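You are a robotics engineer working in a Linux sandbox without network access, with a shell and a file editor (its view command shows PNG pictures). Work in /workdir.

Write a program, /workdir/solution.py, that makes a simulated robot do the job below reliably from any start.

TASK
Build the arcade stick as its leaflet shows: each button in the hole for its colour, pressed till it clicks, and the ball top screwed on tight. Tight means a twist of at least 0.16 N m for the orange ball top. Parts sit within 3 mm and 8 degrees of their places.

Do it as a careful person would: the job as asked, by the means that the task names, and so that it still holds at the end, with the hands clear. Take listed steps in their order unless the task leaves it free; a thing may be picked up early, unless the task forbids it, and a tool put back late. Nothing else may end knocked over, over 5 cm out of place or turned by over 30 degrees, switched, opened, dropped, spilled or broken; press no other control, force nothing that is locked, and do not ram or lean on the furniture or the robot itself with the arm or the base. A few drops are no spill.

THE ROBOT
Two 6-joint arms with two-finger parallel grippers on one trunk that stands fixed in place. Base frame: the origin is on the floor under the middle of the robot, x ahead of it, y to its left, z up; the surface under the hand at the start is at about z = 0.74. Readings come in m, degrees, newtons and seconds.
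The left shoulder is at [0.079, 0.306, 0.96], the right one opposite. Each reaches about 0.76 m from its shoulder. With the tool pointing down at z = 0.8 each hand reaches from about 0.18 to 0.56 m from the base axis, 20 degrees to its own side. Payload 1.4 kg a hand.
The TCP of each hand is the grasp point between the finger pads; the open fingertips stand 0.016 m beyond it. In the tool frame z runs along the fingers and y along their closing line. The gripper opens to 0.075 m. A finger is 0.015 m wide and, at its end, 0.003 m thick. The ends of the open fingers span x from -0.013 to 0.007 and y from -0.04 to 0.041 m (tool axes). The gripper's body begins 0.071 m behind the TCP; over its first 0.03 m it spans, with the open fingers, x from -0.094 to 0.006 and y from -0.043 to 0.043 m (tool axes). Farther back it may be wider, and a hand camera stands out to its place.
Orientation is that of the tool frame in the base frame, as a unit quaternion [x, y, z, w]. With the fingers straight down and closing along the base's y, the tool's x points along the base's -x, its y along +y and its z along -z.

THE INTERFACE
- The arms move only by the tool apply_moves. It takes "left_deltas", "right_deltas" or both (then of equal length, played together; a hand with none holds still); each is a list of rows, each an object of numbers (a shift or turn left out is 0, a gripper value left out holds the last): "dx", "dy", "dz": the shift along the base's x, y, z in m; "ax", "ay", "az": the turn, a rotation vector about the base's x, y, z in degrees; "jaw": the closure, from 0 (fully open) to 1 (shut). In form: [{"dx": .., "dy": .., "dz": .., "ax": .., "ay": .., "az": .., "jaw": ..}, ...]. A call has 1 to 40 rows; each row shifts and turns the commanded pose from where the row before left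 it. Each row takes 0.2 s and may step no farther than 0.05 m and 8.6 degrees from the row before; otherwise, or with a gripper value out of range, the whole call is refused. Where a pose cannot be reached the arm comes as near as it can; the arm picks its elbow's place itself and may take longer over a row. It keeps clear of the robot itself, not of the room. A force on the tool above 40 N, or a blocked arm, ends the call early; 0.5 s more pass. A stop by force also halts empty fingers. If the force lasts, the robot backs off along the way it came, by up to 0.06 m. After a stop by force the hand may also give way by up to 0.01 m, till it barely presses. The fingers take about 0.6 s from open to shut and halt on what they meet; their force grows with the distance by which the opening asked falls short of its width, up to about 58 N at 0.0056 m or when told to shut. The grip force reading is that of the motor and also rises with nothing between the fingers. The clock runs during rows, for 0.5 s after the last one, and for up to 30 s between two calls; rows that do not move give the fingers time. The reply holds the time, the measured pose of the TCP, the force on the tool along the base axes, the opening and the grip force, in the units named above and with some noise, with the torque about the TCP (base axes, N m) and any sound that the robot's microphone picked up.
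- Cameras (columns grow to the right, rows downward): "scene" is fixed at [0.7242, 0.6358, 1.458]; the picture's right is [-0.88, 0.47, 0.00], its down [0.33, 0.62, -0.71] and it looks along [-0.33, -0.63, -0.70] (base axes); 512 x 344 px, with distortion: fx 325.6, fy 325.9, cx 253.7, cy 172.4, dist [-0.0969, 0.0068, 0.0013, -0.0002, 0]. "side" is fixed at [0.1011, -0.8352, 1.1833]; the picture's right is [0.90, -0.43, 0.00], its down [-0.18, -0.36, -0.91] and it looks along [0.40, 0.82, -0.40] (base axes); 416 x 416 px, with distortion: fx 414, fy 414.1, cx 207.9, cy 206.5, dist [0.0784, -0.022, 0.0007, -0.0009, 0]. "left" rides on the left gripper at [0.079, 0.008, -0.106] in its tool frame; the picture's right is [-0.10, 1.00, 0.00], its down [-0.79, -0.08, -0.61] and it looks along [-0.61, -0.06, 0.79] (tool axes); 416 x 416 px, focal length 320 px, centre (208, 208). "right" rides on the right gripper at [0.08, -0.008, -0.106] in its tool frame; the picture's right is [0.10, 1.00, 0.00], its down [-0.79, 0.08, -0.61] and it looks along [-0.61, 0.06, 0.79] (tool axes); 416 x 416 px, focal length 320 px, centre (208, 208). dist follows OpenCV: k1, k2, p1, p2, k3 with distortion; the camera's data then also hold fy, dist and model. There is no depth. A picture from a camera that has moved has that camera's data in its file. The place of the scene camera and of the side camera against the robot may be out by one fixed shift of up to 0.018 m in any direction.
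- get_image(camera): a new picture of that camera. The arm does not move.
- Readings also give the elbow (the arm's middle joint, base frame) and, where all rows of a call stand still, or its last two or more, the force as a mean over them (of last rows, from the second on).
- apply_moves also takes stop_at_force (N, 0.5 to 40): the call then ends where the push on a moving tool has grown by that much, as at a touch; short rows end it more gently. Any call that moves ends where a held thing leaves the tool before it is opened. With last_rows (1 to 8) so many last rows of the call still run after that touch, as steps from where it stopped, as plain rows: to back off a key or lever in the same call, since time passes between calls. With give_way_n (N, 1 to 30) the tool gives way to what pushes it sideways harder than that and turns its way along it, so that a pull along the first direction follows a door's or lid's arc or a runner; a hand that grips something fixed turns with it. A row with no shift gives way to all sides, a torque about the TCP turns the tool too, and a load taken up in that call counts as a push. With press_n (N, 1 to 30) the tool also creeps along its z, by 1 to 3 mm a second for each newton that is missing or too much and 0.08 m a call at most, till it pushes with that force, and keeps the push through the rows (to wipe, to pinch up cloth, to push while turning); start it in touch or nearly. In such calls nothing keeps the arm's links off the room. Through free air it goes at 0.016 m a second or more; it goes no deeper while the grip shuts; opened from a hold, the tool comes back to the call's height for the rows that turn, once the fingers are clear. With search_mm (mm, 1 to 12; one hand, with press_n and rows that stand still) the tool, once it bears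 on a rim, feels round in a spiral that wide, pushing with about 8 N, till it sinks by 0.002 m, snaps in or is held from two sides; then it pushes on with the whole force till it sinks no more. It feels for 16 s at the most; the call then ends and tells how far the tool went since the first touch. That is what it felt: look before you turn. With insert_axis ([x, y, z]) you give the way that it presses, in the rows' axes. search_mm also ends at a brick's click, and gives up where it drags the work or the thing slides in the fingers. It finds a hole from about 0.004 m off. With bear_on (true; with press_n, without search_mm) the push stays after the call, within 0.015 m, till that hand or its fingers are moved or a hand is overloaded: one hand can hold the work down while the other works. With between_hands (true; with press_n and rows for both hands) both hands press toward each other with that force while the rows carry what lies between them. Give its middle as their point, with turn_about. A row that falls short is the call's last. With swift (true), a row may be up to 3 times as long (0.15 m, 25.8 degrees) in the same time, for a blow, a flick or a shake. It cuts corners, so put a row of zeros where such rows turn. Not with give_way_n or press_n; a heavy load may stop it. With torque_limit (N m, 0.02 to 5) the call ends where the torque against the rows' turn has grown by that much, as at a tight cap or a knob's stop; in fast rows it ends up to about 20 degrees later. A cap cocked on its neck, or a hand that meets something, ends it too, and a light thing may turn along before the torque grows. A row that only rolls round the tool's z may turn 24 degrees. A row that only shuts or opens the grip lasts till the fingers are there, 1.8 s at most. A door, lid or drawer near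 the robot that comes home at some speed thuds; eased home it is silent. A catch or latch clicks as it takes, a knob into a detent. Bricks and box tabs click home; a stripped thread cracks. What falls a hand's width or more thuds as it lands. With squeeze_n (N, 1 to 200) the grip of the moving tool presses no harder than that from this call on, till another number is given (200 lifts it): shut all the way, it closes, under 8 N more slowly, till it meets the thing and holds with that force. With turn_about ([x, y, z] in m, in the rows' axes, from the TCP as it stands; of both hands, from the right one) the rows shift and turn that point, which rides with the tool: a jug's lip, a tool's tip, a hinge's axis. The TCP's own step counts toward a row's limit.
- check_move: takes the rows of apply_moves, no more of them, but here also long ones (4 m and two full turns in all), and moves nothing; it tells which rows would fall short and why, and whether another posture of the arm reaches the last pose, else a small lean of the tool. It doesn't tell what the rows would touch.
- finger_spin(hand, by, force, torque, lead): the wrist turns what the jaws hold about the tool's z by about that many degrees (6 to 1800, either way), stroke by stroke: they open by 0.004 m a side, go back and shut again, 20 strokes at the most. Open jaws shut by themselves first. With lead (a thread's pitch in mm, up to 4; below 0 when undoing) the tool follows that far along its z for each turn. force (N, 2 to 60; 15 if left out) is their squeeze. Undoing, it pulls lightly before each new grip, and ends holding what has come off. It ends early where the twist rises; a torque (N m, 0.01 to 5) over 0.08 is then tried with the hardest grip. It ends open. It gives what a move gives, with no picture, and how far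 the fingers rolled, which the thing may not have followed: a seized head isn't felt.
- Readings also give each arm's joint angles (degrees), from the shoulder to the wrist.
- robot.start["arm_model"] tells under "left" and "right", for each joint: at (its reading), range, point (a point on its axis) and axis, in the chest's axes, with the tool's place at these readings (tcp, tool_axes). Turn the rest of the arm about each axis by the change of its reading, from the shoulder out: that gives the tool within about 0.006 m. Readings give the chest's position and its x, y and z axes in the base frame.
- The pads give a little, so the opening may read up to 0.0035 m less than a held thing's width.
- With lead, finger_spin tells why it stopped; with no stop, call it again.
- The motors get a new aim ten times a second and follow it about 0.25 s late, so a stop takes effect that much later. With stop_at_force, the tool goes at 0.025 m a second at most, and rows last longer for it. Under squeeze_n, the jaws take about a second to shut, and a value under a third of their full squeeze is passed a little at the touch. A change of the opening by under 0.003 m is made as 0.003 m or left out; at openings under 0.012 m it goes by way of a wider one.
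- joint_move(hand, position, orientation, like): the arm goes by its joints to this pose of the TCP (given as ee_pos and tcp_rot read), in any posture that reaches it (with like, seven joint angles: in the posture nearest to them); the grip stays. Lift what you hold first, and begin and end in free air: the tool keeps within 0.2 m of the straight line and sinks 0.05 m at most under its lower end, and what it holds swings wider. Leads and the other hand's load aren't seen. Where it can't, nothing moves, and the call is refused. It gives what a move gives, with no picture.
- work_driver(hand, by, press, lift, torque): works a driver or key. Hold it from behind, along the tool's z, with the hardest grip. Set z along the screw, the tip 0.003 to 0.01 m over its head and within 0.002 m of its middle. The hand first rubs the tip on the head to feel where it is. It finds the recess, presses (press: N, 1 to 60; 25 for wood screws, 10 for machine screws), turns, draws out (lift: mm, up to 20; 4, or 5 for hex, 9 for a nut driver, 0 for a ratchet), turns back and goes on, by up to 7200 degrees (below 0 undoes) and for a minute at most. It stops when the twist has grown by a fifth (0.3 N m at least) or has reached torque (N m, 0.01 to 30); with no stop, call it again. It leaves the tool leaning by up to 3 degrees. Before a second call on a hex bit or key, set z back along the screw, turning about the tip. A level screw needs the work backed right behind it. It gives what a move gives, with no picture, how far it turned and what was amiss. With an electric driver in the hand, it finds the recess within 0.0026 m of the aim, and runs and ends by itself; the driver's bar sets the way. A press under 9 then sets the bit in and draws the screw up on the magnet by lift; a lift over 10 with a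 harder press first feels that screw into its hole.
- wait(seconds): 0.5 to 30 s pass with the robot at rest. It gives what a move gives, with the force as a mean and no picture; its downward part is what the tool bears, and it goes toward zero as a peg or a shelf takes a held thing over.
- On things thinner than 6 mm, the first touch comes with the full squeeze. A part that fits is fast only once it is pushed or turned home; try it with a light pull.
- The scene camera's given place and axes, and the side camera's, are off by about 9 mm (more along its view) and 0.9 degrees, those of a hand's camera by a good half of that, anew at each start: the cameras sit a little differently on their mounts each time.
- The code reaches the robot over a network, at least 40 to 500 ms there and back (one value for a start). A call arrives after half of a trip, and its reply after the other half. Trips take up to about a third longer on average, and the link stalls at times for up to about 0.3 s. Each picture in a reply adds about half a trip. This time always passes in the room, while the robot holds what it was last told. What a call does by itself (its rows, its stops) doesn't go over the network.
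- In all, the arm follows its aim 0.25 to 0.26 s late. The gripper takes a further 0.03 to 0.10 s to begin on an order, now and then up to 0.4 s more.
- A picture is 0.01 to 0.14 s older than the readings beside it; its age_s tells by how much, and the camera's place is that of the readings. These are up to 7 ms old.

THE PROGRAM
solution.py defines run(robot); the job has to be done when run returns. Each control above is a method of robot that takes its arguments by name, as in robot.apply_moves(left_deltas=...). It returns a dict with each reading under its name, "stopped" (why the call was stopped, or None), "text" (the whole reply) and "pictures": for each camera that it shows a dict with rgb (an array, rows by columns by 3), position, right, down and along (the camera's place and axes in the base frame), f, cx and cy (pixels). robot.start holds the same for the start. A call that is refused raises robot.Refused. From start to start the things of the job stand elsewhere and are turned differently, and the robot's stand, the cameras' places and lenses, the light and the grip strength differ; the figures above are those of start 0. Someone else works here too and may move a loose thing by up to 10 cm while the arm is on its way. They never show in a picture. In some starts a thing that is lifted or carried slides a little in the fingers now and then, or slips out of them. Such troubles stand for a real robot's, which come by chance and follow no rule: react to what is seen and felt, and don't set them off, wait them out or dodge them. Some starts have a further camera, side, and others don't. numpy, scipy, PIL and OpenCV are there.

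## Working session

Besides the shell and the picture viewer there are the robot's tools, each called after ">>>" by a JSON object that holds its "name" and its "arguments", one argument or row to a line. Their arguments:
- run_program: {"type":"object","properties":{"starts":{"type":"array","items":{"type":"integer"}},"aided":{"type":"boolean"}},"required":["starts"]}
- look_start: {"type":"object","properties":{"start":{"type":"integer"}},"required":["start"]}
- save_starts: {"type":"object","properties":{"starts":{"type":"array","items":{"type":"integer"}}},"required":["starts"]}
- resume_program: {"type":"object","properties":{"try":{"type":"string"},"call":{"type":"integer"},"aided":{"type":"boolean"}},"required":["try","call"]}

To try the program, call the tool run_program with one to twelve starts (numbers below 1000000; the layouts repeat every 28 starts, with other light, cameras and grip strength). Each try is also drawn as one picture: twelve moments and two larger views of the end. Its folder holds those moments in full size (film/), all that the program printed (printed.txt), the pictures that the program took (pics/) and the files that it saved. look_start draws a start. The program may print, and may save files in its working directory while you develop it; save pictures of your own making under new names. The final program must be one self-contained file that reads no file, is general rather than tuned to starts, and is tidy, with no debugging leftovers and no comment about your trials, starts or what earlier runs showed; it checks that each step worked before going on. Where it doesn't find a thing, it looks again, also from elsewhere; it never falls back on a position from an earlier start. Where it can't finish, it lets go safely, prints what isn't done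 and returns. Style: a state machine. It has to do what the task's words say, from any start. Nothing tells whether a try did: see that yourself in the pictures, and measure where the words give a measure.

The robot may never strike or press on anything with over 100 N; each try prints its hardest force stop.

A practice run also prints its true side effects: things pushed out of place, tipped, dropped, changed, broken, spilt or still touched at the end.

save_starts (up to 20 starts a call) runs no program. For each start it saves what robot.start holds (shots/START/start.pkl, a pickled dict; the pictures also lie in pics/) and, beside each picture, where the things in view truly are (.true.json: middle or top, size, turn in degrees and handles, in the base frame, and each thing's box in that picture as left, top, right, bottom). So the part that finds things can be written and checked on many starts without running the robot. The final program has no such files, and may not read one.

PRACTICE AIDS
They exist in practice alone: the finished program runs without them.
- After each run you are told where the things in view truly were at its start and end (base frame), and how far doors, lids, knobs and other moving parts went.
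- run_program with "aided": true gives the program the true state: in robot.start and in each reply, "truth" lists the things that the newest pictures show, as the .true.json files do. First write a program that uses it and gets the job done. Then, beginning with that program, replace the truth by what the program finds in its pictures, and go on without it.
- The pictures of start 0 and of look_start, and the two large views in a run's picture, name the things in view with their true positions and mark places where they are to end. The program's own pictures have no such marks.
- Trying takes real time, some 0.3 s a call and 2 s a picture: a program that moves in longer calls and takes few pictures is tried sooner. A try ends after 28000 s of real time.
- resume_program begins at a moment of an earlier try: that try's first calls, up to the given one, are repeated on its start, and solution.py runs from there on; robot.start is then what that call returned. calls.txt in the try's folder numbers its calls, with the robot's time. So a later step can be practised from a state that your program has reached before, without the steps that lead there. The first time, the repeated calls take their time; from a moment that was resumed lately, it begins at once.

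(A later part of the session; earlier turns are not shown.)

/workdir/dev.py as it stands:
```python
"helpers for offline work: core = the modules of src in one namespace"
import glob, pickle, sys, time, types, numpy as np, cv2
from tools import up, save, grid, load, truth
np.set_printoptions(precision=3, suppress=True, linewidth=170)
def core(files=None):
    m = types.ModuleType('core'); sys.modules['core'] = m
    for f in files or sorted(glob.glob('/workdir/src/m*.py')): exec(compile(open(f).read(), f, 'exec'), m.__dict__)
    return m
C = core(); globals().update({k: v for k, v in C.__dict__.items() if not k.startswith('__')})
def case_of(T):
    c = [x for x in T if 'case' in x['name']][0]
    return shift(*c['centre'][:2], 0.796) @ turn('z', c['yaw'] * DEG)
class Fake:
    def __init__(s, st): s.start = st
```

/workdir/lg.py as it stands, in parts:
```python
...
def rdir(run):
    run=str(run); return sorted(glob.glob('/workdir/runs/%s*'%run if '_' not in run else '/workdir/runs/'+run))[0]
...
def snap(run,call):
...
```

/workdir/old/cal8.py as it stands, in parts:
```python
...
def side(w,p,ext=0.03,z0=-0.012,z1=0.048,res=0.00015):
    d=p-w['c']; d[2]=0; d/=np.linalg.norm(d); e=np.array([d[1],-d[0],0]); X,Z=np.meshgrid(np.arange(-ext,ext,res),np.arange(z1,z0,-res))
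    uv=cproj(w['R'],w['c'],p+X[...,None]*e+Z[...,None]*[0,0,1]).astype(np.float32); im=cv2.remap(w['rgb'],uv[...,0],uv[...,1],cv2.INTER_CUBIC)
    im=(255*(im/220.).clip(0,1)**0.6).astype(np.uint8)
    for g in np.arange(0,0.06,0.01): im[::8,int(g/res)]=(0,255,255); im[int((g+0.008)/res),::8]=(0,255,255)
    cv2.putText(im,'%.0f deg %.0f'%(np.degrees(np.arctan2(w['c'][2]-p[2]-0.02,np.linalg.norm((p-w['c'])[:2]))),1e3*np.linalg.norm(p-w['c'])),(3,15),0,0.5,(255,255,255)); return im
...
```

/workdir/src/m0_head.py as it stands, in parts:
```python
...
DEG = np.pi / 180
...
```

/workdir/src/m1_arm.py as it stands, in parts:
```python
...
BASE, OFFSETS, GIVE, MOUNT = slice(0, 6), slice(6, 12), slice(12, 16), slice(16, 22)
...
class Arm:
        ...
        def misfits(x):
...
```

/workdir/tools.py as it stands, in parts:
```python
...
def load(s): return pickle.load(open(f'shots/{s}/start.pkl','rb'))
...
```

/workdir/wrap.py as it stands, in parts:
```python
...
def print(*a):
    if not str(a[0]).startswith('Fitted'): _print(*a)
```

>>> {"name": "run_program", "arguments": {
  "starts": [233,211,212,214,215,216,217,222,226,227,228,229],
  "aided": true
}}

```text
start 233: the program ran to its end; ended at 1320 s after 582 calls; force stops 0; side effects: none; picture: runs/050_start233/film.png
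truly, at the start (base frame, m): grey arcade stick case middle [0.515, -0.08, 0.789], turned -90.0 degrees; black shaft cover middle [0.493, 0.109, 0.755], turned 47.0 degrees; white dust washer middle [0.638, 0.174, 0.755], turned -104.0 degrees; wooden palm rest middle [0.57, 0.357, 0.748], turned 170.0 degrees; red arcade button middle [0.303, -0.357, 0.756], turned -168.0 degrees; yellow arcade button middle [0.363, 0.137, 0.756], turned 125.0 degrees; green arcade button middle [0.772, -0.265, 0.756], turned -127.0 degrees; blue arcade button middle [0.687, -0.207, 0.756], turned 122.0 degrees; green arcade button middle [0.462, 0.164, 0.756], turned 80.0 degrees; blue arcade button middle [0.369, -0.09, 0.756], turned -107.0 degrees; red arcade button middle [0.538, -0.267, 0.756], turned -83.0 degrees; yellow arcade button middle [0.367, 0.01, 0.756], turned -99.0 degrees; small white arcade button middle [0.565, -0.355, 0.756], turned 153.0 degrees; small purple arcade button middle [0.313, -0.116, 0.756], turned 176.0 degrees; orange ball top middle [0.667, -0.013, 0.756], turned -91.0 degrees; black pickup middle [0.48, -0.54, 0.757], turned -90.0 degrees
truly, at the end (base frame, m): grey arcade stick case middle [0.49, -0.071, 0.789], turned -80.0 degrees; black shaft cover middle [0.489, 0.026, 0.811], turned -173.0 degrees; white dust washer middle [0.488, 0.026, 0.797], turned -122.0 degrees; wooden palm rest middle [0.417, -0.083, 0.804], turned 100.0 degrees; red arcade button middle [0.496, -0.148, 0.791], turned 175.0 degrees; yellow arcade button middle [0.495, -0.19, 0.791], turned 115.0 degrees; green arcade button middle [0.537, -0.141, 0.791], turned -87.0 degrees; blue arcade button middle [0.536, -0.182, 0.791], turned 135.0 degrees; green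 arcade button middle [0.47, -0.069, 0.791], turned 73.0 degrees; blue arcade button middle [0.489, -0.107, 0.791], turned 83.0 degrees; red arcade button middle [0.511, -0.062, 0.791], turned 143.0 degrees; yellow arcade button middle [0.53, -0.1, 0.791], turned -56.0 degrees; small white arcade button middle [0.545, 0.066, 0.791], turned -157.0 degrees; small purple arcade button middle [0.556, 0.002, 0.791], turned 162.0 degrees; orange ball top middle [0.489, 0.026, 0.845], turned -66.0 degrees; black pickup middle [0.48, -0.54, 0.757], turned -90.0 degrees
The arcade stick is built.
calls 580 clock 1320 real 596 MB [194] setbacks {} off: []; worst of the rest 1.3 [[-67.0], [-66.0], [-66.0]]

start 211: the program ran to its end; ended at 1198 s after 528 calls; force stops 0; side effects: none; picture: runs/050_start211/film.png
truly, at the start (base frame, m): grey arcade stick case middle [0.383, 0.25, 0.789], turned 41.0 degrees; black shaft cover middle [0.476, 0.467, 0.755], turned -16.0 degrees; white dust washer middle [0.422, 0.577, 0.755], turned -32.0 degrees; wooden palm rest middle [0.158, 0.725, 0.748], turned -142.0 degrees; red arcade button middle [0.509, 0.05, 0.756], turned -105.0 degrees; yellow arcade button middle [0.227, 0.488, 0.756], turned -9.0 degrees; green arcade button middle [0.611, 0.051, 0.756], turned -148.0 degrees; blue arcade button middle [0.6, 0.169, 0.756], turned -110.0 degrees; green arcade button middle [0.282, 0.371, 0.756], turned -44.0 degrees; blue arcade button middle [0.574, 0.001, 0.756], turned -9.0 degrees; red arcade button middle [0.541, 0.461, 0.756], turned -130.0 degrees; yellow arcade button middle [0.139, 0.509, 0.756], turned 63.0 degrees; small white arcade button middle [0.687, 0.295, 0.756], turned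 -118.0 degrees; small purple arcade button middle [0.29, 0.608, 0.756], turned 74.0 degrees; orange ball top middle [0.603, 0.343, 0.756], turned 67.0 degrees; lever parts board middle [0.407, 0.553, 0.747], turned -32.0 degrees
truly, at the end (base frame, m): grey arcade stick case middle [0.383, 0.25, 0.789], turned 41.0 degrees; black shaft cover middle [0.302, 0.198, 0.811], turned -59.0 degrees; white dust washer middle [0.301, 0.199, 0.797], turned -39.0 degrees; wooden palm rest middle [0.432, 0.195, 0.804], turned -138.0 degrees; red arcade button middle [0.365, 0.263, 0.791], turned 174.0 degrees; yellow arcade button middle [0.388, 0.299, 0.791], turned -79.0 degrees; green arcade button middle [0.393, 0.232, 0.791], turned -134.0 degrees; blue arcade button middle [0.455, 0.348, 0.791], turned -90.0 degrees; green arcade button middle [0.419, 0.326, 0.791], turned -71.0 degrees; blue arcade button middle [0.416, 0.268, 0.791], turned 17.0 degrees; red arcade button middle [0.446, 0.295, 0.791], turned 121.0 degrees; yellow arcade button middle [0.482, 0.316, 0.791], turned 17.0 degrees; small white arcade button middle [0.239, 0.225, 0.791], turned 169.0 degrees; small purple arcade button middle [0.287, 0.268, 0.791], turned 14.0 degrees; orange ball top middle [0.302, 0.198, 0.845], turned -79.0 degrees; lever parts board middle [0.407, 0.553, 0.747], turned -32.0 degrees
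Setback: the palm rest is not in its seat.
The arcade stick is built.
calls 526 clock 1197 real 529 MB [194] setbacks {13: 1} off: []; worst of the rest 1.5 [[-80.0], [-80.0], [-79.0]]

start 212: the program ran to its end; ended at 1555 s after 601 calls; force stops 0; side effects: none; picture: runs/050_start212/film.png
truly, at the start (base frame, m): grey arcade stick case middle [0.504, 0.02, 0.789], turned 36.0 degrees; black shaft cover middle [0.697, 0.269, 0.755], turned -41.0 degrees; white dust washer middle [0.633, 0.275, 0.755], turned -90.0 degrees; wooden palm rest middle [0.669, 0.504, 0.748], turned -170.0 degrees; red arcade button middle [0.281, -0.307, 0.756], turned 15.0 degrees; yellow arcade button middle [0.607, 0.382, 0.756], turned 23.0 degrees; green arcade button middle [0.323, -0.217, 0.756], turned 153.0 degrees; blue arcade button middle [0.573, -0.281, 0.756], turned 16.0 degrees; green arcade button middle [0.288, 0.362, 0.756], turned 22.0 degrees; blue arcade button middle [0.442, -0.339, 0.756], turned 41.0 degrees; red arcade button middle [0.413, -0.251, 0.756], turned -64.0 degrees; yellow arcade button middle [0.266, 0.163, 0.756], turned 47.0 degrees; small white arcade button middle [0.505, -0.254, 0.756], turned 2.0 degrees; small purple arcade button middle [0.495, 0.391, 0.756], turned -101.0 degrees; orange ball top middle [0.47, 0.248, 0.756], turned 75.0 degrees; black pickup middle [0.48, -0.44, 0.757], turned -90.0 degrees
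truly, at the end (base frame, m): grey arcade stick case middle [0.504, 0.02, 0.789], turned 36.0 degrees; white dust washer middle [0.418, -0.023, 0.797], turned -129.0 degrees; wooden palm rest middle [0.547, -0.04, 0.804], turned -144.0 degrees; red arcade button middle [0.571, 0.059, 0.791], turned 75.0 degrees; yellow arcade button middle [0.609, 0.077, 0.791], turned -5.0 degrees; green arcade button middle [0.512, 0.001, 0.791], turned 46.0 degrees; blue arcade button middle [0.584, 0.111, 0.791], turned 53.0 degrees; green arcade button middle [0.546, 0.093, 0.791], turned -48.0 degrees; blue arcade button middle [0.538, 0.035, 0.791], turned 56.0 degrees; red arcade button middle [0.487, 0.035, 0.791], turned -34.0 degrees; yellow arcade button middle [0.513, 0.069, 0.791], turned -43.0 degrees; small white arcade button middle [0.358, 0.008, 0.791], turned 41.0 degrees; small purple arcade button middle [0.41, 0.047, 0.791], turned -148.0 degrees; orange ball top middle [0.419, -0.024, 0.845], turned 130.0 degrees; silver pickup middle [0.48, -0.515, 0.757], turned -90.0 degrees; black pickup middle [0.48, -0.44, 0.757], turned -90.0 degrees
Setback: the palm rest is not in its seat.
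The arcade stick is built.
calls 599 clock 1554 real 627 MB [194] setbacks {13: 1} off: ['shaft cover 9000/0']; worst of the rest 1.0 [[130.0], [130.0], [130.0]]

start 214: the program ran to its end; ended at 1330 s after 569 calls; force stops 0; side effects: none; picture: runs/050_start214/film.png
truly, at the start (base frame, m): grey arcade stick case middle [0.368, 0.06, 0.789], turned 169.0 degrees; black shaft cover middle [0.664, 0.17, 0.755], turned -9.0 degrees; white dust washer middle [0.659, 0.338, 0.755], turned -92.0 degrees; wooden palm rest middle [0.43, 0.453, 0.748], turned -177.0 degrees; red arcade button middle [0.649, -0.194, 0.756], turned 28.0 degrees; yellow arcade button middle [0.195, 0.244, 0.756], turned 122.0 degrees; green arcade button middle [0.647, -0.114, 0.756], turned -53.0 degrees; blue arcade button middle [0.444, -0.221, 0.756], turned -118.0 degrees; green arcade button middle [0.483, 0.359, 0.756], turned 4.0 degrees; blue arcade button middle [0.52, 0.237, 0.756], turned -47.0 degrees; red arcade button middle [0.62, -0.041, 0.756], turned -165.0 degrees; yellow arcade button middle [0.592, 0.208, 0.756], turned 170.0 degrees; small white arcade button middle [0.342, -0.283, 0.756], turned 48.0 degrees; small purple arcade button middle [0.512, 0.528, 0.756], turned -23.0 degrees; orange ball top middle [0.353, 0.278, 0.756], turned 46.0 degrees; lever parts board middle [0.631, 0.339, 0.747], turned -92.0 degrees
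truly, at the end (base frame, m): grey arcade stick case middle [0.368, 0.06, 0.789], turned 169.0 degrees; black shaft cover middle [0.458, 0.027, 0.811], turned -86.0 degrees; white dust washer middle [0.458, 0.027, 0.797], turned -125.0 degrees; wooden palm rest middle [0.382, 0.133, 0.804], turned 169.0 degrees; red arcade button middle [0.294, 0.082, 0.791], turned 122.0 degrees; yellow arcade button middle [0.327, 0.033, 0.791], turned 105.0 degrees; green arcade button middle [0.377, 0.078, 0.791], turned -23.0 degrees; blue arcade button middle [0.335, 0.074, 0.791], turned -79.0 degrees; green arcade button middle [0.286, 0.041, 0.791], turned -55.0 degrees; blue arcade button middle [0.248, 0.056, 0.791], turned -79.0 degrees; red arcade button middle [0.369, 0.037, 0.791], turned -143.0 degrees; yellow arcade button middle [0.256, 0.098, 0.791], turned -114.0 degrees; small white arcade button middle [0.477, -0.04, 0.791], turned -179.0 degrees; small purple arcade button middle [0.413, -0.027, 0.791], turned -93.0 degrees; orange ball top middle [0.459, 0.027, 0.845], turned -82.0 degrees; silver pickup middle [0.43, -0.465, 0.757], turned -90.0 degrees
Setback: the hand does not get at the shaft cover.
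The arcade stick is built.
calls 567 clock 1330 real 595 MB [195] setbacks {10: 1} off: []; worst of the rest 1.4 [[-82.0], [-81.0], [-82.0]]

start 215: the program ran to its end; ended at 1357 s after 553 calls; force stops 0; side effects: none; picture: runs/050_start215/film.png
truly, at the start (base frame, m): grey arcade stick case middle [0.562, -0.046, 0.789], turned -6.0 degrees; black shaft cover middle [0.677, 0.251, 0.755], turned -147.0 degrees; white dust washer middle [0.707, 0.155, 0.755], turned -89.0 degrees; wooden palm rest middle [0.356, 0.271, 0.748], turned 88.0 degrees; red arcade button middle [0.575, -0.356, 0.756], turned 163.0 degrees; yellow arcade button middle [0.369, 0.104, 0.756], turned -173.0 degrees; green arcade button middle [0.354, -0.099, 0.756], turned -152.0 degrees; blue arcade button middle [0.499, -0.353, 0.756], turned 39.0 degrees; green arcade button middle [0.572, 0.241, 0.756], turned -5.0 degrees; blue arcade button middle [0.434, -0.336, 0.756], turned -58.0 degrees; red arcade button middle [0.705, -0.219, 0.756], turned -60.0 degrees; yellow arcade button middle [0.497, 0.213, 0.756], turned -67.0 degrees; small white arcade button middle [0.34, -0.426, 0.756], turned -128.0 degrees; small purple arcade button middle [0.575, 0.352, 0.756], turned -110.0 degrees; orange ball top middle [0.568, 0.153, 0.756], turned -133.0 degrees; black pickup middle [0.53, -0.54, 0.757], turned -90.0 degrees
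truly, at the end (base frame, m): grey arcade stick case middle [0.562, -0.046, 0.789], turned -6.0 degrees; black shaft cover middle [0.469, -0.021, 0.811], turned 178.0 degrees; white dust washer middle [0.468, -0.021, 0.797], turned -129.0 degrees; wooden palm rest middle [0.554, -0.12, 0.804], turned -6.0 degrees; red arcade button middle [0.638, -0.062, 0.791], turned -168.0 degrees; yellow arcade button middle [0.678, -0.074, 0.791], turned 164.0 degrees; green arcade button middle [0.555, -0.065, 0.791], turned -146.0 degrees; blue arcade button middle [0.682, -0.032, 0.791], turned 61.0 degrees; green arcade button middle [0.642, -0.02, 0.791], turned -30.0 degrees; blue arcade button middle [0.597, -0.058, 0.791], turned -19.0 degrees; red arcade button middle [0.559, -0.024, 0.791], turned -40.0 degrees; yellow arcade button middle [0.601, -0.016, 0.791], turned -85.0 degrees; small white arcade button middle [0.446, 0.043, 0.791], turned 48.0 degrees; small purple arcade button middle [0.51, 0.037, 0.791], turned -146.0 degrees; orange ball top middle [0.469, -0.021, 0.845], turned -141.0 degrees; black pickup middle [0.53, -0.54, 0.757], turned -90.0 degrees
Setback: the blue button is not where it was seen.
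The arcade stick is built.
calls 551 clock 1356 real 597 MB [194] setbacks {5: 1} off: []; worst of the rest 1.1 [[-140.0], [-141.0]]

start 216: the program ran to its end; ended at 1272 s after 563 calls; force stops 0; side effects: none; picture: runs/050_start216/film.png
truly, at the start (base frame, m): grey arcade stick case middle [0.416, -0.094, 0.789], turned -178.0 degrees; black shaft cover middle [0.384, 0.264, 0.755], turned -179.0 degrees; white dust washer middle [0.583, 0.175, 0.755], turned -90.0 degrees; wooden palm rest middle [0.511, 0.36, 0.748], turned 124.0 degrees; red arcade button middle [0.258, -0.283, 0.756], turned -167.0 degrees; yellow arcade button middle [0.37, 0.198, 0.756], turned -132.0 degrees; green arcade button middle [0.507, -0.298, 0.756], turned -37.0 degrees; blue arcade button middle [0.381, -0.245, 0.756], turned -85.0 degrees; green arcade button middle [0.549, 0.069, 0.756], turned -120.0 degrees; blue arcade button middle [0.625, -0.273, 0.756], turned -131.0 degrees; red arcade button middle [0.381, -0.352, 0.756], turned -7.0 degrees; yellow arcade button middle [0.255, 0.247, 0.756], turned -89.0 degrees; small white arcade button middle [0.497, -0.375, 0.756], turned -89.0 degrees; small purple arcade button middle [0.614, -0.062, 0.756], turned 85.0 degrees; orange ball top middle [0.393, 0.079, 0.756], turned 175.0 degrees; black pickup middle [0.43, -0.54, 0.757], turned -90.0 degrees
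truly, at the end (base frame, m): grey arcade stick case middle [0.416, -0.094, 0.789], turned -178.0 degrees; black shaft cover middle [0.511, -0.106, 0.811], turned 32.0 degrees; white dust washer middle [0.511, -0.105, 0.797], turned -55.0 degrees; wooden palm rest middle [0.413, -0.02, 0.804], turned -178.0 degrees; red arcade button middle [0.422, -0.116, 0.791], turned -176.0 degrees; yellow arcade button middle [0.382, -0.129, 0.791], turned -153.0 degrees; green arcade button middle [0.341, -0.131, 0.791], turned -9.0 degrees; blue arcade button middle [0.299, -0.124, 0.791], turned -32.0 degrees; green arcade button middle [0.421, -0.074, 0.791], turned -140.0 degrees; blue arcade button middle [0.38, -0.087, 0.791], turned -93.0 degrees; red arcade button middle [0.339, -0.089, 0.791], turned 46.0 degrees; yellow arcade button middle [0.298, -0.082, 0.791], turned -93.0 degrees; small white arcade button middle [0.544, -0.167, 0.791], turned -172.0 degrees; small purple arcade button middle [0.479, -0.169, 0.791], turned 73.0 degrees; orange ball top middle [0.512, -0.106, 0.845], turned 151.0 degrees; black pickup middle [0.43, -0.54, 0.757], turned -90.0 degrees
Setback: the purple button is not where it was seen.
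The arcade stick is built.
calls 561 clock 1272 real 557 MB [195] setbacks {1: 1} off: []; worst of the rest 1.0 [[150.0], [151.0], [151.0]]

start 217: the program ran to its end; ended at 1299 s after 609 calls; force stops 0; side effects: none; picture: runs/050_start217/film.png
truly, at the start (base frame, m): grey arcade stick case middle [0.365, 0.374, 0.789], turned -41.0 degrees; black shaft cover middle [0.314, 0.648, 0.755], turned -115.0 degrees; white dust washer middle [0.213, 0.618, 0.755], turned -21.0 degrees; wooden palm rest middle [0.168, 0.795, 0.748], turned 38.0 degrees; red arcade button middle [0.535, 0.258, 0.756], turned -37.0 degrees; yellow arcade button middle [0.158, 0.465, 0.756], turned -17.0 degrees; green arcade button middle [0.234, 0.234, 0.756], turned -64.0 degrees; blue arcade button middle [0.432, 0.117, 0.756], turned -94.0 degrees; green arcade button middle [-0.02, 0.569, 0.756], turned -46.0 degrees; blue arcade button middle [0.479, 0.474, 0.756], turned -63.0 degrees; red arcade button middle [0.599, 0.296, 0.756], turned -5.0 degrees; yellow arcade button middle [0.181, 0.309, 0.756], turned 46.0 degrees; small white arcade button middle [0.519, 0.077, 0.756], turned -131.0 degrees; small purple arcade button middle [0.419, 0.56, 0.756], turned 179.0 degrees; orange ball top middle [0.292, 0.552, 0.757], turned 124.0 degrees; lever parts board middle [0.203, 0.592, 0.747], turned -21.0 degrees
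truly, at the end (base frame, m): grey arcade stick case middle [0.388, 0.379, 0.789], turned -49.0 degrees; black shaft cover middle [0.336, 0.46, 0.811], turned -138.0 degrees; white dust washer middle [0.336, 0.459, 0.797], turned 16.0 degrees; wooden palm rest middle [0.331, 0.33, 0.804], turned -49.0 degrees; red arcade button middle [0.401, 0.397, 0.791], turned -84.0 degrees; yellow arcade button middle [0.453, 0.279, 0.791], turned -170.0 degrees; green arcade button middle [0.464, 0.343, 0.791], turned -2.0 degrees; blue arcade button middle [0.405, 0.346, 0.791], turned -59.0 degrees; green arcade button middle [0.369, 0.369, 0.791], turned -141.0 degrees; blue arcade button middle [0.484, 0.306, 0.791], turned -113.0 degrees; red arcade button middle [0.432, 0.315, 0.791], turned 0.0 degrees; yellow arcade button middle [0.437, 0.374, 0.791], turned 16.0 degrees; small white arcade button middle [0.364, 0.524, 0.791], turned -177.0 degrees; small purple arcade button middle [0.407, 0.474, 0.791], turned 105.0 degrees; orange ball top middle [0.337, 0.46, 0.845], turned -146.0 degrees; lever parts board middle [0.203, 0.592, 0.747], turned -21.0 degrees
The arcade stick is built.
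calls 607 clock 1299 real 601 MB [195] setbacks {} off: []; worst of the rest 1.8 [[-145.0], [-147.0], [-146.0]]

start 222: the program ran to its end; ended at 3000 s after 1079 calls; force stops 0; side effects: none; picture: runs/050_start222/film.png
truly, at the start (base frame, m): grey arcade stick case middle [0.465, -0.13, 0.789], turned -90.0 degrees; black shaft cover middle [0.321, -0.03, 0.755], turned 96.0 degrees; white dust washer middle [0.545, 0.15, 0.755], turned -92.0 degrees; wooden palm rest middle [0.526, 0.337, 0.748], turned -148.0 degrees; red arcade button middle [0.273, -0.182, 0.756], turned -26.0 degrees; yellow arcade button middle [0.678, 0.154, 0.756], turned -58.0 degrees; green arcade button middle [0.496, -0.341, 0.756], turned 151.0 degrees; blue arcade button middle [0.207, -0.208, 0.756], turned 172.0 degrees; green arcade button middle [0.269, 0.15, 0.756], turned 151.0 degrees; blue arcade button middle [0.635, -0.257, 0.756], turned -101.0 degrees; red arcade button middle [0.575, -0.478, 0.756], turned 97.0 degrees; yellow arcade button middle [0.423, 0.194, 0.756], turned 13.0 degrees; small white arcade button middle [0.437, -0.39, 0.756], turned -99.0 degrees; small purple arcade button middle [0.4, 0.076, 0.756], turned -172.0 degrees; orange ball top middle [0.602, 0.017, 0.756], turned 174.0 degrees; lever parts board middle [0.517, 0.151, 0.747], turned -92.0 degrees
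truly, at the end (base frame, m): grey arcade stick case middle [0.45, -0.137, 0.789], turned -84.0 degrees; black shaft cover middle [0.455, -0.041, 0.811], turned 68.0 degrees; white dust washer middle [0.454, -0.041, 0.797], turned -120.0 degrees; wooden palm rest middle [0.375, -0.144, 0.804], turned 96.0 degrees; red arcade button middle [0.471, -0.13, 0.791], turned -42.0 degrees; yellow arcade button middle [0.487, -0.169, 0.791], turned -85.0 degrees; green arcade button middle [0.491, -0.21, 0.791], turned 147.0 degrees; blue arcade button middle [0.445, -0.174, 0.791], turned 142.0 degrees; green arcade button middle [0.429, -0.134, 0.791], turned -136.0 degrees; blue arcade button middle [0.487, -0.252, 0.791], turned -80.0 degrees; red arcade button middle [0.449, -0.214, 0.791], turned -1.0 degrees; yellow arcade button middle [0.445, -0.256, 0.791], turned -9.0 degrees; small white arcade button middle [0.514, -0.005, 0.791], turned -11.0 degrees; small purple arcade button middle [0.52, -0.07, 0.791], turned 159.0 degrees; orange ball top middle [0.455, -0.041, 0.845], turned 162.0 degrees; black pickup middle [0.43, -0.59, 0.757], turned -90.0 degrees
Setback: the fingers have missed the white button.
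Setback: the fingers have missed the white button.
Setback: the red button does not go in.
Setback: the red button does not go in.
Setback: the red button does not go in.
Setback: the green button does not go in.
Setback: the green button does not go in.
Setback: the green button does not go in.
Setback: the green button does not go in.
Setback: the green button does not go in.
Setback: the green button does not go in.
Setback: the green button does not go in.
Setback: the blue button does not go in.
Setback: the blue button does not go in.
Setback: the blue button does not go in.
Setback: the fingers have missed the red button.
The arcade stick is built.
calls 1077 clock 2999 real 1129 MB [195] setbacks {0: 2, 2: 3, 4: 7, 7: 3, 8: 1} off: []; worst of the rest 1.7 [[162.0], [162.0], [162.0]]

start 226: the program ran to its end; ended at 1260 s after 552 calls; force stops 0; side effects: none; picture: runs/050_start226/film.png
truly, at the start (base frame, m): grey arcade stick case middle [0.465, 0.02, 0.789], turned -90.0 degrees; black shaft cover middle [0.665, 0.272, 0.755], turned 22.0 degrees; white dust washer middle [0.514, 0.26, 0.755], turned -88.0 degrees; wooden palm rest middle [0.483, 0.377, 0.748], turned 2.0 degrees; red arcade button middle [0.335, -0.277, 0.756], turned 42.0 degrees; yellow arcade button middle [0.368, 0.486, 0.756], turned -35.0 degrees; green arcade button middle [0.396, -0.327, 0.756], turned 10.0 degrees; blue arcade button middle [0.515, -0.33, 0.756], turned 41.0 degrees; green arcade button middle [0.331, 0.221, 0.756], turned -71.0 degrees; blue arcade button middle [0.581, -0.225, 0.756], turned -51.0 degrees; red arcade button middle [0.525, -0.212, 0.756], turned 92.0 degrees; yellow arcade button middle [0.316, 0.35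, 0.756], turned 179.0 degrees; small white arcade button middle [0.285, -0.033, 0.756], turned 20.0 degrees; small purple arcade button middle [0.319, 0.04, 0.756], turned 37.0 degrees; orange ball top middle [0.619, -0.097, 0.756], turned 27.0 degrees; black pickup middle [0.43, -0.44, 0.757], turned -90.0 degrees
truly, at the end (base frame, m): grey arcade stick case middle [0.465, 0.02, 0.789], turned -90.0 degrees; black shaft cover middle [0.479, 0.115, 0.811], turned 0.0 degrees; white dust washer middle [0.479, 0.115, 0.797], turned -5.0 degrees; wooden palm rest middle [0.391, 0.021, 0.804], turned -90.0 degrees; red arcade button middle [0.457, -0.057, 0.791], turned 85.0 degrees; yellow arcade button middle [0.449, -0.098, 0.791], turned -108.0 degrees; green arcade button middle [0.499, -0.057, 0.791], turned -44.0 degrees; blue arcade button middle [0.457, -0.016, 0.791], turned 14.0 degrees; green arcade button middle [0.445, 0.025, 0.791], turned -49.0 degrees; blue arcade button middle [0.491, -0.098, 0.791], turned 120.0 degrees; red arcade button middle [0.487, 0.025, 0.791], turned 119.0 degrees; yellow arcade button middle [0.499, -0.016, 0.791], turned 103.0 degrees; small white arcade button middle [0.542, 0.145, 0.791], turned 161.0 degrees; small purple arcade button middle [0.542, 0.08, 0.791], turned -122.0 degrees; orange ball top middle [0.48, 0.115, 0.845], turned 96.0 degrees; silver pickup middle [0.43, -0.515, 0.757], turned -90.0 degrees
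The arcade stick is built.
calls 550 clock 1259 real 545 MB [195] setbacks {} off: []; worst of the rest 1.2 [[97.0], [96.0], [96.0]]

start 227: the program ran to its end; ended at 1305 s after 581 calls; force stops 0; side effects: none; picture: runs/050_start227/film.png
truly, at the start (base frame, m): grey arcade stick case middle [0.465, -0.111, 0.789], turned -87.0 degrees; black shaft cover middle [0.392, 0.258, 0.755], turned -46.0 degrees; white dust washer middle [0.58, 0.165, 0.755], turned -91.0 degrees; wooden palm rest middle [0.424, 0.346, 0.748], turned 157.0 degrees; red arcade button middle [0.562, -0.352, 0.756], turned -134.0 degrees; yellow arcade button middle [0.309, -0.05, 0.756], turned -178.0 degrees; green arcade button middle [0.383, -0.392, 0.756], turned 171.0 degrees; blue arcade button middle [0.248, -0.11, 0.756], turned 20.0 degrees; green arcade button middle [0.682, 0.251, 0.756], turned 10.0 degrees; blue arcade button middle [0.304, -0.175, 0.756], turned -168.0 degrees; red arcade button middle [0.426, -0.317, 0.756], turned 73.0 degrees; yellow arcade button middle [0.661, 0.105, 0.756], turned 85.0 degrees; small white arcade button middle [0.623, -0.194, 0.756], turned -52.0 degrees; small purple arcade button middle [0.209, 0.091, 0.756], turned -44.0 degrees; orange ball top middle [0.352, 0.128, 0.756], turned -116.0 degrees; black pickup middle [0.43, -0.54, 0.757], turned -90.0 degrees
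truly, at the end (base frame, m): grey arcade stick case middle [0.465, -0.111, 0.789], turned -87.0 degrees; black shaft cover middle [0.475, -0.015, 0.811], turned 153.0 degrees; white dust washer middle [0.476, -0.015, 0.797], turned -128.0 degrees; wooden palm rest middle [0.391, -0.114, 0.804], turned 93.0 degrees; red arcade button middle [0.461, -0.188, 0.791], turned 10.0 degrees; yellow arcade button middle [0.501, -0.145, 0.791], turned 69.0 degrees; green arcade button middle [0.503, -0.186, 0.791], turned -119.0 degrees; blue arcade button middle [0.459, -0.147, 0.791], turned -51.0 degrees; green arcade button middle [0.445, -0.107, 0.791], turned -32.0 degrees; blue arcade button middle [0.497, -0.227, 0.791], turned 148.0 degrees; red arcade button middle [0.487, -0.104, 0.791], turned 54.0 degrees; yellow arcade button middle [0.455, -0.229, 0.791], turned 8.0 degrees; small white arcade button middle [0.535, 0.018, 0.791], turned -27.0 degrees; small purple arcade button middle [0.539, -0.047, 0.791], turned -158.0 degrees; orange ball top middle [0.475, -0.015, 0.845], turned -136.0 degrees; black pickup middle [0.43, -0.54, 0.757], turned -90.0 degrees
Setback: the green button is not to be seen.
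The arcade stick is built.
calls 579 clock 1305 real 579 MB [194] setbacks {6: 1} off: []; worst of the rest 1.1 [[-135.0], [-136.0], [-136.0]]

start 228: the program ran to its end; ended at 1406 s after 550 calls; force stops 0; side effects: none; picture: runs/050_start228/film.png
truly, at the start (base frame, m): grey arcade stick case middle [0.368, -0.118, 0.789], turned 33.0 degrees; black shaft cover middle [0.446, 0.185, 0.755], turned -31.0 degrees; white dust washer middle [0.583, 0.175, 0.755], turned -90.0 degrees; wooden palm rest middle [0.316, 0.346, 0.748], turned 3.0 degrees; red arcade button middle [0.624, -0.3, 0.756], turned 53.0 degrees; yellow arcade button middle [0.649, 0.146, 0.756], turned 172.0 degrees; green arcade button middle [0.521, -0.363, 0.756], turned -68.0 degrees; blue arcade button middle [0.303, -0.376, 0.756], turned 128.0 degrees; green arcade button middle [0.505, 0.318, 0.756], turned -54.0 degrees; blue arcade button middle [0.427, -0.353, 0.756], turned 79.0 degrees; red arcade button middle [0.633, -0.152, 0.756], turned 35.0 degrees; yellow arcade button middle [0.433, 0.121, 0.756], turned -143.0 degrees; small white arcade button middle [0.369, -0.319, 0.756], turned -41.0 degrees; small purple arcade button middle [0.371, 0.085, 0.756], turned 139.0 degrees; orange ball top middle [0.185, 0.117, 0.756], turned 81.0 degrees; black pickup middle [0.43, -0.54, 0.757], turned -90.0 degrees
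truly, at the end (base frame, m): grey arcade stick case middle [0.368, -0.118, 0.789], turned 33.0 degrees; black shaft cover middle [0.279, -0.157, 0.811], turned 41.0 degrees; white dust washer middle [0.28, -0.157, 0.797], turned -157.0 degrees; wooden palm rest middle [0.408, -0.18, 0.804], turned 33.0 degrees; red arcade button middle [0.437, -0.084, 0.791], turned 128.0 degrees; yellow arcade button middle [0.476, -0.068, 0.791], turned 154.0 degrees; green arcade button middle [0.414, -0.048, 0.791], turned -20.0 degrees; blue arcade button middle [0.402, -0.106, 0.791], turned -136.0 degrees; green arcade button middle [0.374, -0.138, 0.791], turned -107.0 degrees; blue arcade button middle [0.453, -0.033, 0.791], turned 70.0 degrees; red arcade button middle [0.352, -0.103, 0.791], turned 59.0 degrees; yellow arcade button middle [0.38, -0.07, 0.791], turned -67.0 degrees; small white arcade button middle [0.221, -0.121, 0.791], turned 10.0 degrees; small purple arcade button middle [0.276, -0.086, 0.791], turned 80.0 degrees; orange ball top middle [0.279, -0.157, 0.845], turned 115.0 degrees; black pickup middle [0.43, -0.54, 0.757], turned -90.0 degrees
The arcade stick is built.
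calls 548 clock 1405 real 576 MB [194] setbacks {} off: []; worst of the rest 1.3 [[114.0], [114.0], [115.0]]

start 229: the program ran to its end; ended at 1258 s after 538 calls; force stops 0; side effects: none; picture: runs/050_start229/film.png
truly, at the start (base frame, m): grey arcade stick case middle [0.465, -0.13, 0.789], turned -90.0 degrees; black shaft cover middle [0.417, 0.072, 0.755], turned 178.0 degrees; white dust washer middle [0.567, 0.138, 0.755], turned -95.0 degrees; wooden palm rest middle [0.593, 0.346, 0.748], turned -98.0 degrees; red arcade button middle [0.43, -0.358, 0.756], turned 122.0 degrees; yellow arcade button middle [0.633, -0.161, 0.756], turned 18.0 degrees; green arcade button middle [0.632, -0.223, 0.756], turned -170.0 degrees; blue arcade button middle [0.291, -0.268, 0.756], turned -74.0 degrees; green arcade button middle [0.264, -0.09, 0.756], turned -45.0 degrees; blue arcade button middle [0.522, -0.388, 0.756], turned 48.0 degrees; red arcade button middle [0.506, -0.499, 0.756], turned -110.0 degrees; yellow arcade button middle [0.376, 0.13, 0.756], turned 86.0 degrees; small white arcade button middle [0.447, -0.413, 0.756], turned 8.0 degrees; small purple arcade button middle [0.623, 0.012, 0.756], turned -25.0 degrees; orange ball top middle [0.247, 0.048, 0.756], turned 55.0 degrees; black pickup middle [0.43, -0.59, 0.757], turned -90.0 degrees
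truly, at the end (base frame, m): grey arcade stick case middle [0.465, -0.13, 0.789], turned -90.0 degrees; black shaft cover middle [0.48, -0.035, 0.811], turned 160.0 degrees; white dust washer middle [0.479, -0.036, 0.797], turned -102.0 degrees; wooden palm rest middle [0.391, -0.131, 0.804], turned 90.0 degrees; red arcade button middle [0.487, -0.125, 0.791], turned 157.0 degrees; yellow arcade button middle [0.499, -0.166, 0.791], turned -3.0 degrees; green arcade button middle [0.499, -0.207, 0.791], turned -134.0 degrees; blue arcade button middle [0.457, -0.166, 0.791], turned -107.0 degrees; green arcade button middle [0.445, -0.125, 0.791], turned -66.0 degrees; blue arcade button middle [0.491, -0.248, 0.791], turned 78.0 degrees; red arcade button middle [0.457, -0.207, 0.791], turned -67.0 degrees; yellow arcade button middle [0.449, -0.248, 0.791], turned -40.0 degrees; small white arcade button middle [0.542, -0.005, 0.791], turned 56.0 degrees; small purple arcade button middle [0.542, -0.07, 0.791], turned -34.0 degrees; orange ball top middle [0.48, -0.035, 0.845], turned 122.0 degrees; black pickup middle [0.43, -0.59, 0.757], turned -90.0 degrees
The arcade stick is built.
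calls 536 clock 1257 real 547 MB [195] setbacks {} off: []; worst of the rest 1.4 [[121.0], [122.0], [122.0]]
```

```bash
cd /workdir && export OMP_NUM_THREADS=1; grep -v colour runs/050_start222/trace.txt | head -60 | cut -c1-150; cat > t119.py <<'E'
from lg import *
for run in sys.argv[1:]:
    S=pickle.load(open(rdir(run)+'/snaps.pkl','rb')); b=snap(run,min(k[0] for k in S if k[1]=='choose'))
    for h in b.hands:
        a=h.arm; e=a.errors
        print(run,a.side[0],'base',(e[:3]*1e3).round(1),(e[3:6]/DEG).round(2),'offs',(e[OFFSETS]/DEG).round(1),'give',(e[GIVE]/DEG).round(2),'mount',(e[16:19]*1e3).round(1),(e[19:]/DEG).round(2),'n',len(a.misfits),'mis %.1f %.1f last %.1f'%(np.median(a.misfits),a.misfits.max(),a.misfits[-1]),a.finger_fit is not None)
E
python3 t119.py 050_start222 046_start166 050_start229 050_start226
```

```text
0-60 look_around 36s  
60-65 find_case 7s  
65-97 calibrate 38s  
97-97 choose 0s  === white button 
97-97 plan 2s  right cost 6.3 lean 30 direct
97-109 pick 11s 0.47/0.6 0.57/0.9 0.57/0.5 0.60/0.4 SETBACK the fingers have missed the white button
109-112 recover 1s  
112-114 reassess 2s  
114-122 search 8s 0.24/1.2 0.19/0.9 0.27/2.8 0.23/0.4 0.29/0.6 0.25/0.5 
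122-122 choose 0s  === white button 
122-122 plan 1s  right cost 6.5 lean 30 direct
122-130 pick 5s 0.48/0.6 0.52/0.7 0.56/0.6 SETBACK the fingers have missed the white button
130-133 recover 1s  
133-135 reassess 2s  
135-143 search 8s 0.23/0.8 0.21/0.8 0.34/1.7 0.19/2.7 0.33/2.3 0.27/1.2 
143-143 choose 0s  === white button 
143-143 plan 1s  right cost 6.5 lean 30 direct
143-152 pick 5s 0.58/0.5 0.56/0.6 0.59/0.8 
152-160 bring 6s 0.33/2.3 0.48/1.9 0.48/1.9 
160-163 inspect 3s 0.54/0.5 0.64/3.1 0.58/0.8 0.57/2.3 
163-167 press 3s  
167-167 choose 0s  === purple button 
167-167 plan 1s  right cost 5.4 lean 25 direct
167-176 pick 5s 0.43/0.4 0.35/0.8 0.45/0.6 
176-184 bring 6s 0.58/4.3 0.61/2.6 0.60/2.1 
184-187 inspect 2s 0.51/1.1 0.63/3.0 0.61/1.2 0.62/2.7 
187-191 press 2s  
191-191 choose 0s  === red button 
191-191 plan 1s  right cost 2.8 lean 0 direct
191-200 pick 5s 0.50/0.5 0.50/1.2 0.41/0.6 
200-225 bring 36s 0.43/1.3 0.43/0.7 0.43/0.6 0.49/1.6 0.49/1.0 0.49/0.9 SETBACK the red button does not go in
225-226 recover 0s  
226-251 bring 31s 0.58/1.8 0.57/1.0 0.57/0.8 0.60/2.0 0.60/1.2 0.59/1.1 SETBACK the red button does not go in
251-252 recover 0s  
252-258 put_aside 6s 0.49/2.6 0.50/1.6 0.50/1.4 
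258-260 reassess 1s  
260-260 choose 0s  === red button 
260-260 plan 2s  right cost 2.9 lean 5 direct
260-269 pick 5s 0.46/0.9 0.48/1.1 0.35/0.9 
269-294 bring 32s 0.41/2.9 0.43/2.1 0.42/1.3 0.45/3.0 0.45/1.2 0.45/1.1 SETBACK the red button does not go in
294-295 recover 1s  
295-303 bring 4s 0.50/3.0 0.50/1.0 0.50/0.9 
303-304 inspect 1s 0.79/0.8 0.79/3.1 
304-308 press 2s  
308-308 choose 0s  === yellow button 
308-308 plan 1s  left cost 8.5 lean 40 direct
308-324 pick 10s 0.63/0.8 0.58/1.4 0.54/0.4 0.55/0.9 0.53/0.7 
324-332 bring 6s 0.47/1.9 0.47/0.6 0.47/1.4 
332-333 inspect 1s 0.61/0.8 0.63/3.5 
333-339 press 6s  
339-339 choose 0s  === green button 
339-339 plan 2s  right cost 2.6 lean 0 direct
339-348 pick 5s 0.78/0.7 0.70/2.5 0.71/1.0 
348-373 bring 35s 0.41/1.8 0.41/1.6 0.41/1.5 0.44/1.3 0.45/0.8 0.45/0.9 SETBACK the green button does not go in
373-374 recover 0s  
374-399 bring 35s 0.53/1.1 0.54/0.7 0.53/0.7 0.56/1.1 0.56/0.8 0.56/0.8 SETBACK the green button does not go in
399-400 recover 1s  
400-406 put_aside 6s 0.45/2.4 0.48/2.1 0.48/2.1 
406-408 reassess 1s  
408-408 choose 0s  === green button 
050_start222 l base [-0.7  1.  -1.2] [-0.02 -1.21 -0.12] offs [ 0.1 -0.  -0.1  0.8  1.2 -3.5] give [0.07 0.02 0.35 0.75] mount [10.3  1.7 -8.7] [ 0.01 -0.23 -0.25] n 11 mis 1.6 3.0 last 3.0 True
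050_start222 r base [ 6.1 -0.1 -6.8] [-0.29 -1.15 -0.05] offs [ 0.   0.2 -0.2 -3.1  1.3  2.3] give [0.05 0.   0.48 0.74] mount [  8.4   2.4 -19.5] [0.3  0.05 0.03] n 14 mis 1.6 28.6 last 28.6 True
046_start166 l base [-3.2 -0.1 -0.1] [ 0.05 -1.17 -0.1 ] offs [ 0.1 -0.1 -0.2  1.   1.3 -3.3] give [0.06 0.02 0.35 0.69] mount [1.5 4.4 1. ] [ 0.27 -0.01 -0.09] n 11 mis 1.5 2.2 last 2.0 True
046_start166 r base [-0.  -0.5 -0.9] [-0.17 -1.12 -0.04] offs [ 0.   0.4 -0.6 -3.   1.2  2.3] give [0.05 0.03 0.46 0.65] mount [ 1.1 -0.1 -2.7] [-0.12 -0.16  0.18] n 15 mis 1.6 3.7 last 2.3 True
050_start229 l base [ 0.3 -1.  -0.1] [ 0.13 -0.88  0.05] offs [-0.  -0.3 -0.   1.2 -0.4 -0.4] give [0.06 0.02 0.32 0.66] mount [3.7 0.2 5.4] [ 0.17 -0.   -0.04] n 11 mis 1.3 1.6 last 1.6 True
050_start229 r base [-0.6 -0.9  0.4] [-0.22 -0.54  0.04] offs [-0.  -0.3 -0.1  3.9 -0.5  0.8] give [0.04 0.03 0.51 0.72] mount [4.4 4.2 4.2] [-0.03  0.08 -0.04] n 15 mis 1.6 2.8 last 1.2 True
050_start226 l base [-0.3 -0.3 -0. ] [ 0.07 -0.94 -0.06] offs [ 0.1 -0.2  0.3 -0.1  1.4  2.8] give [0.05 0.03 0.39 0.7 ] mount [-9.2  2.4  7.7] [-0.44  0.11 -0.17] n 12 mis 1.4 2.4 last 1.4 True
050_start226 r base [1.3 0.4 0.8] [-0.17 -1.38  0.07] offs [-0.   0.2  0.1  4.2  1.4 -4.5] give [0.06 0.02 0.43 0.63] mount [-6.5  5.3  3.9] [ 0.22 -0.5   0.15] n 11 mis 1.7 2.2 last 0.9 True
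```

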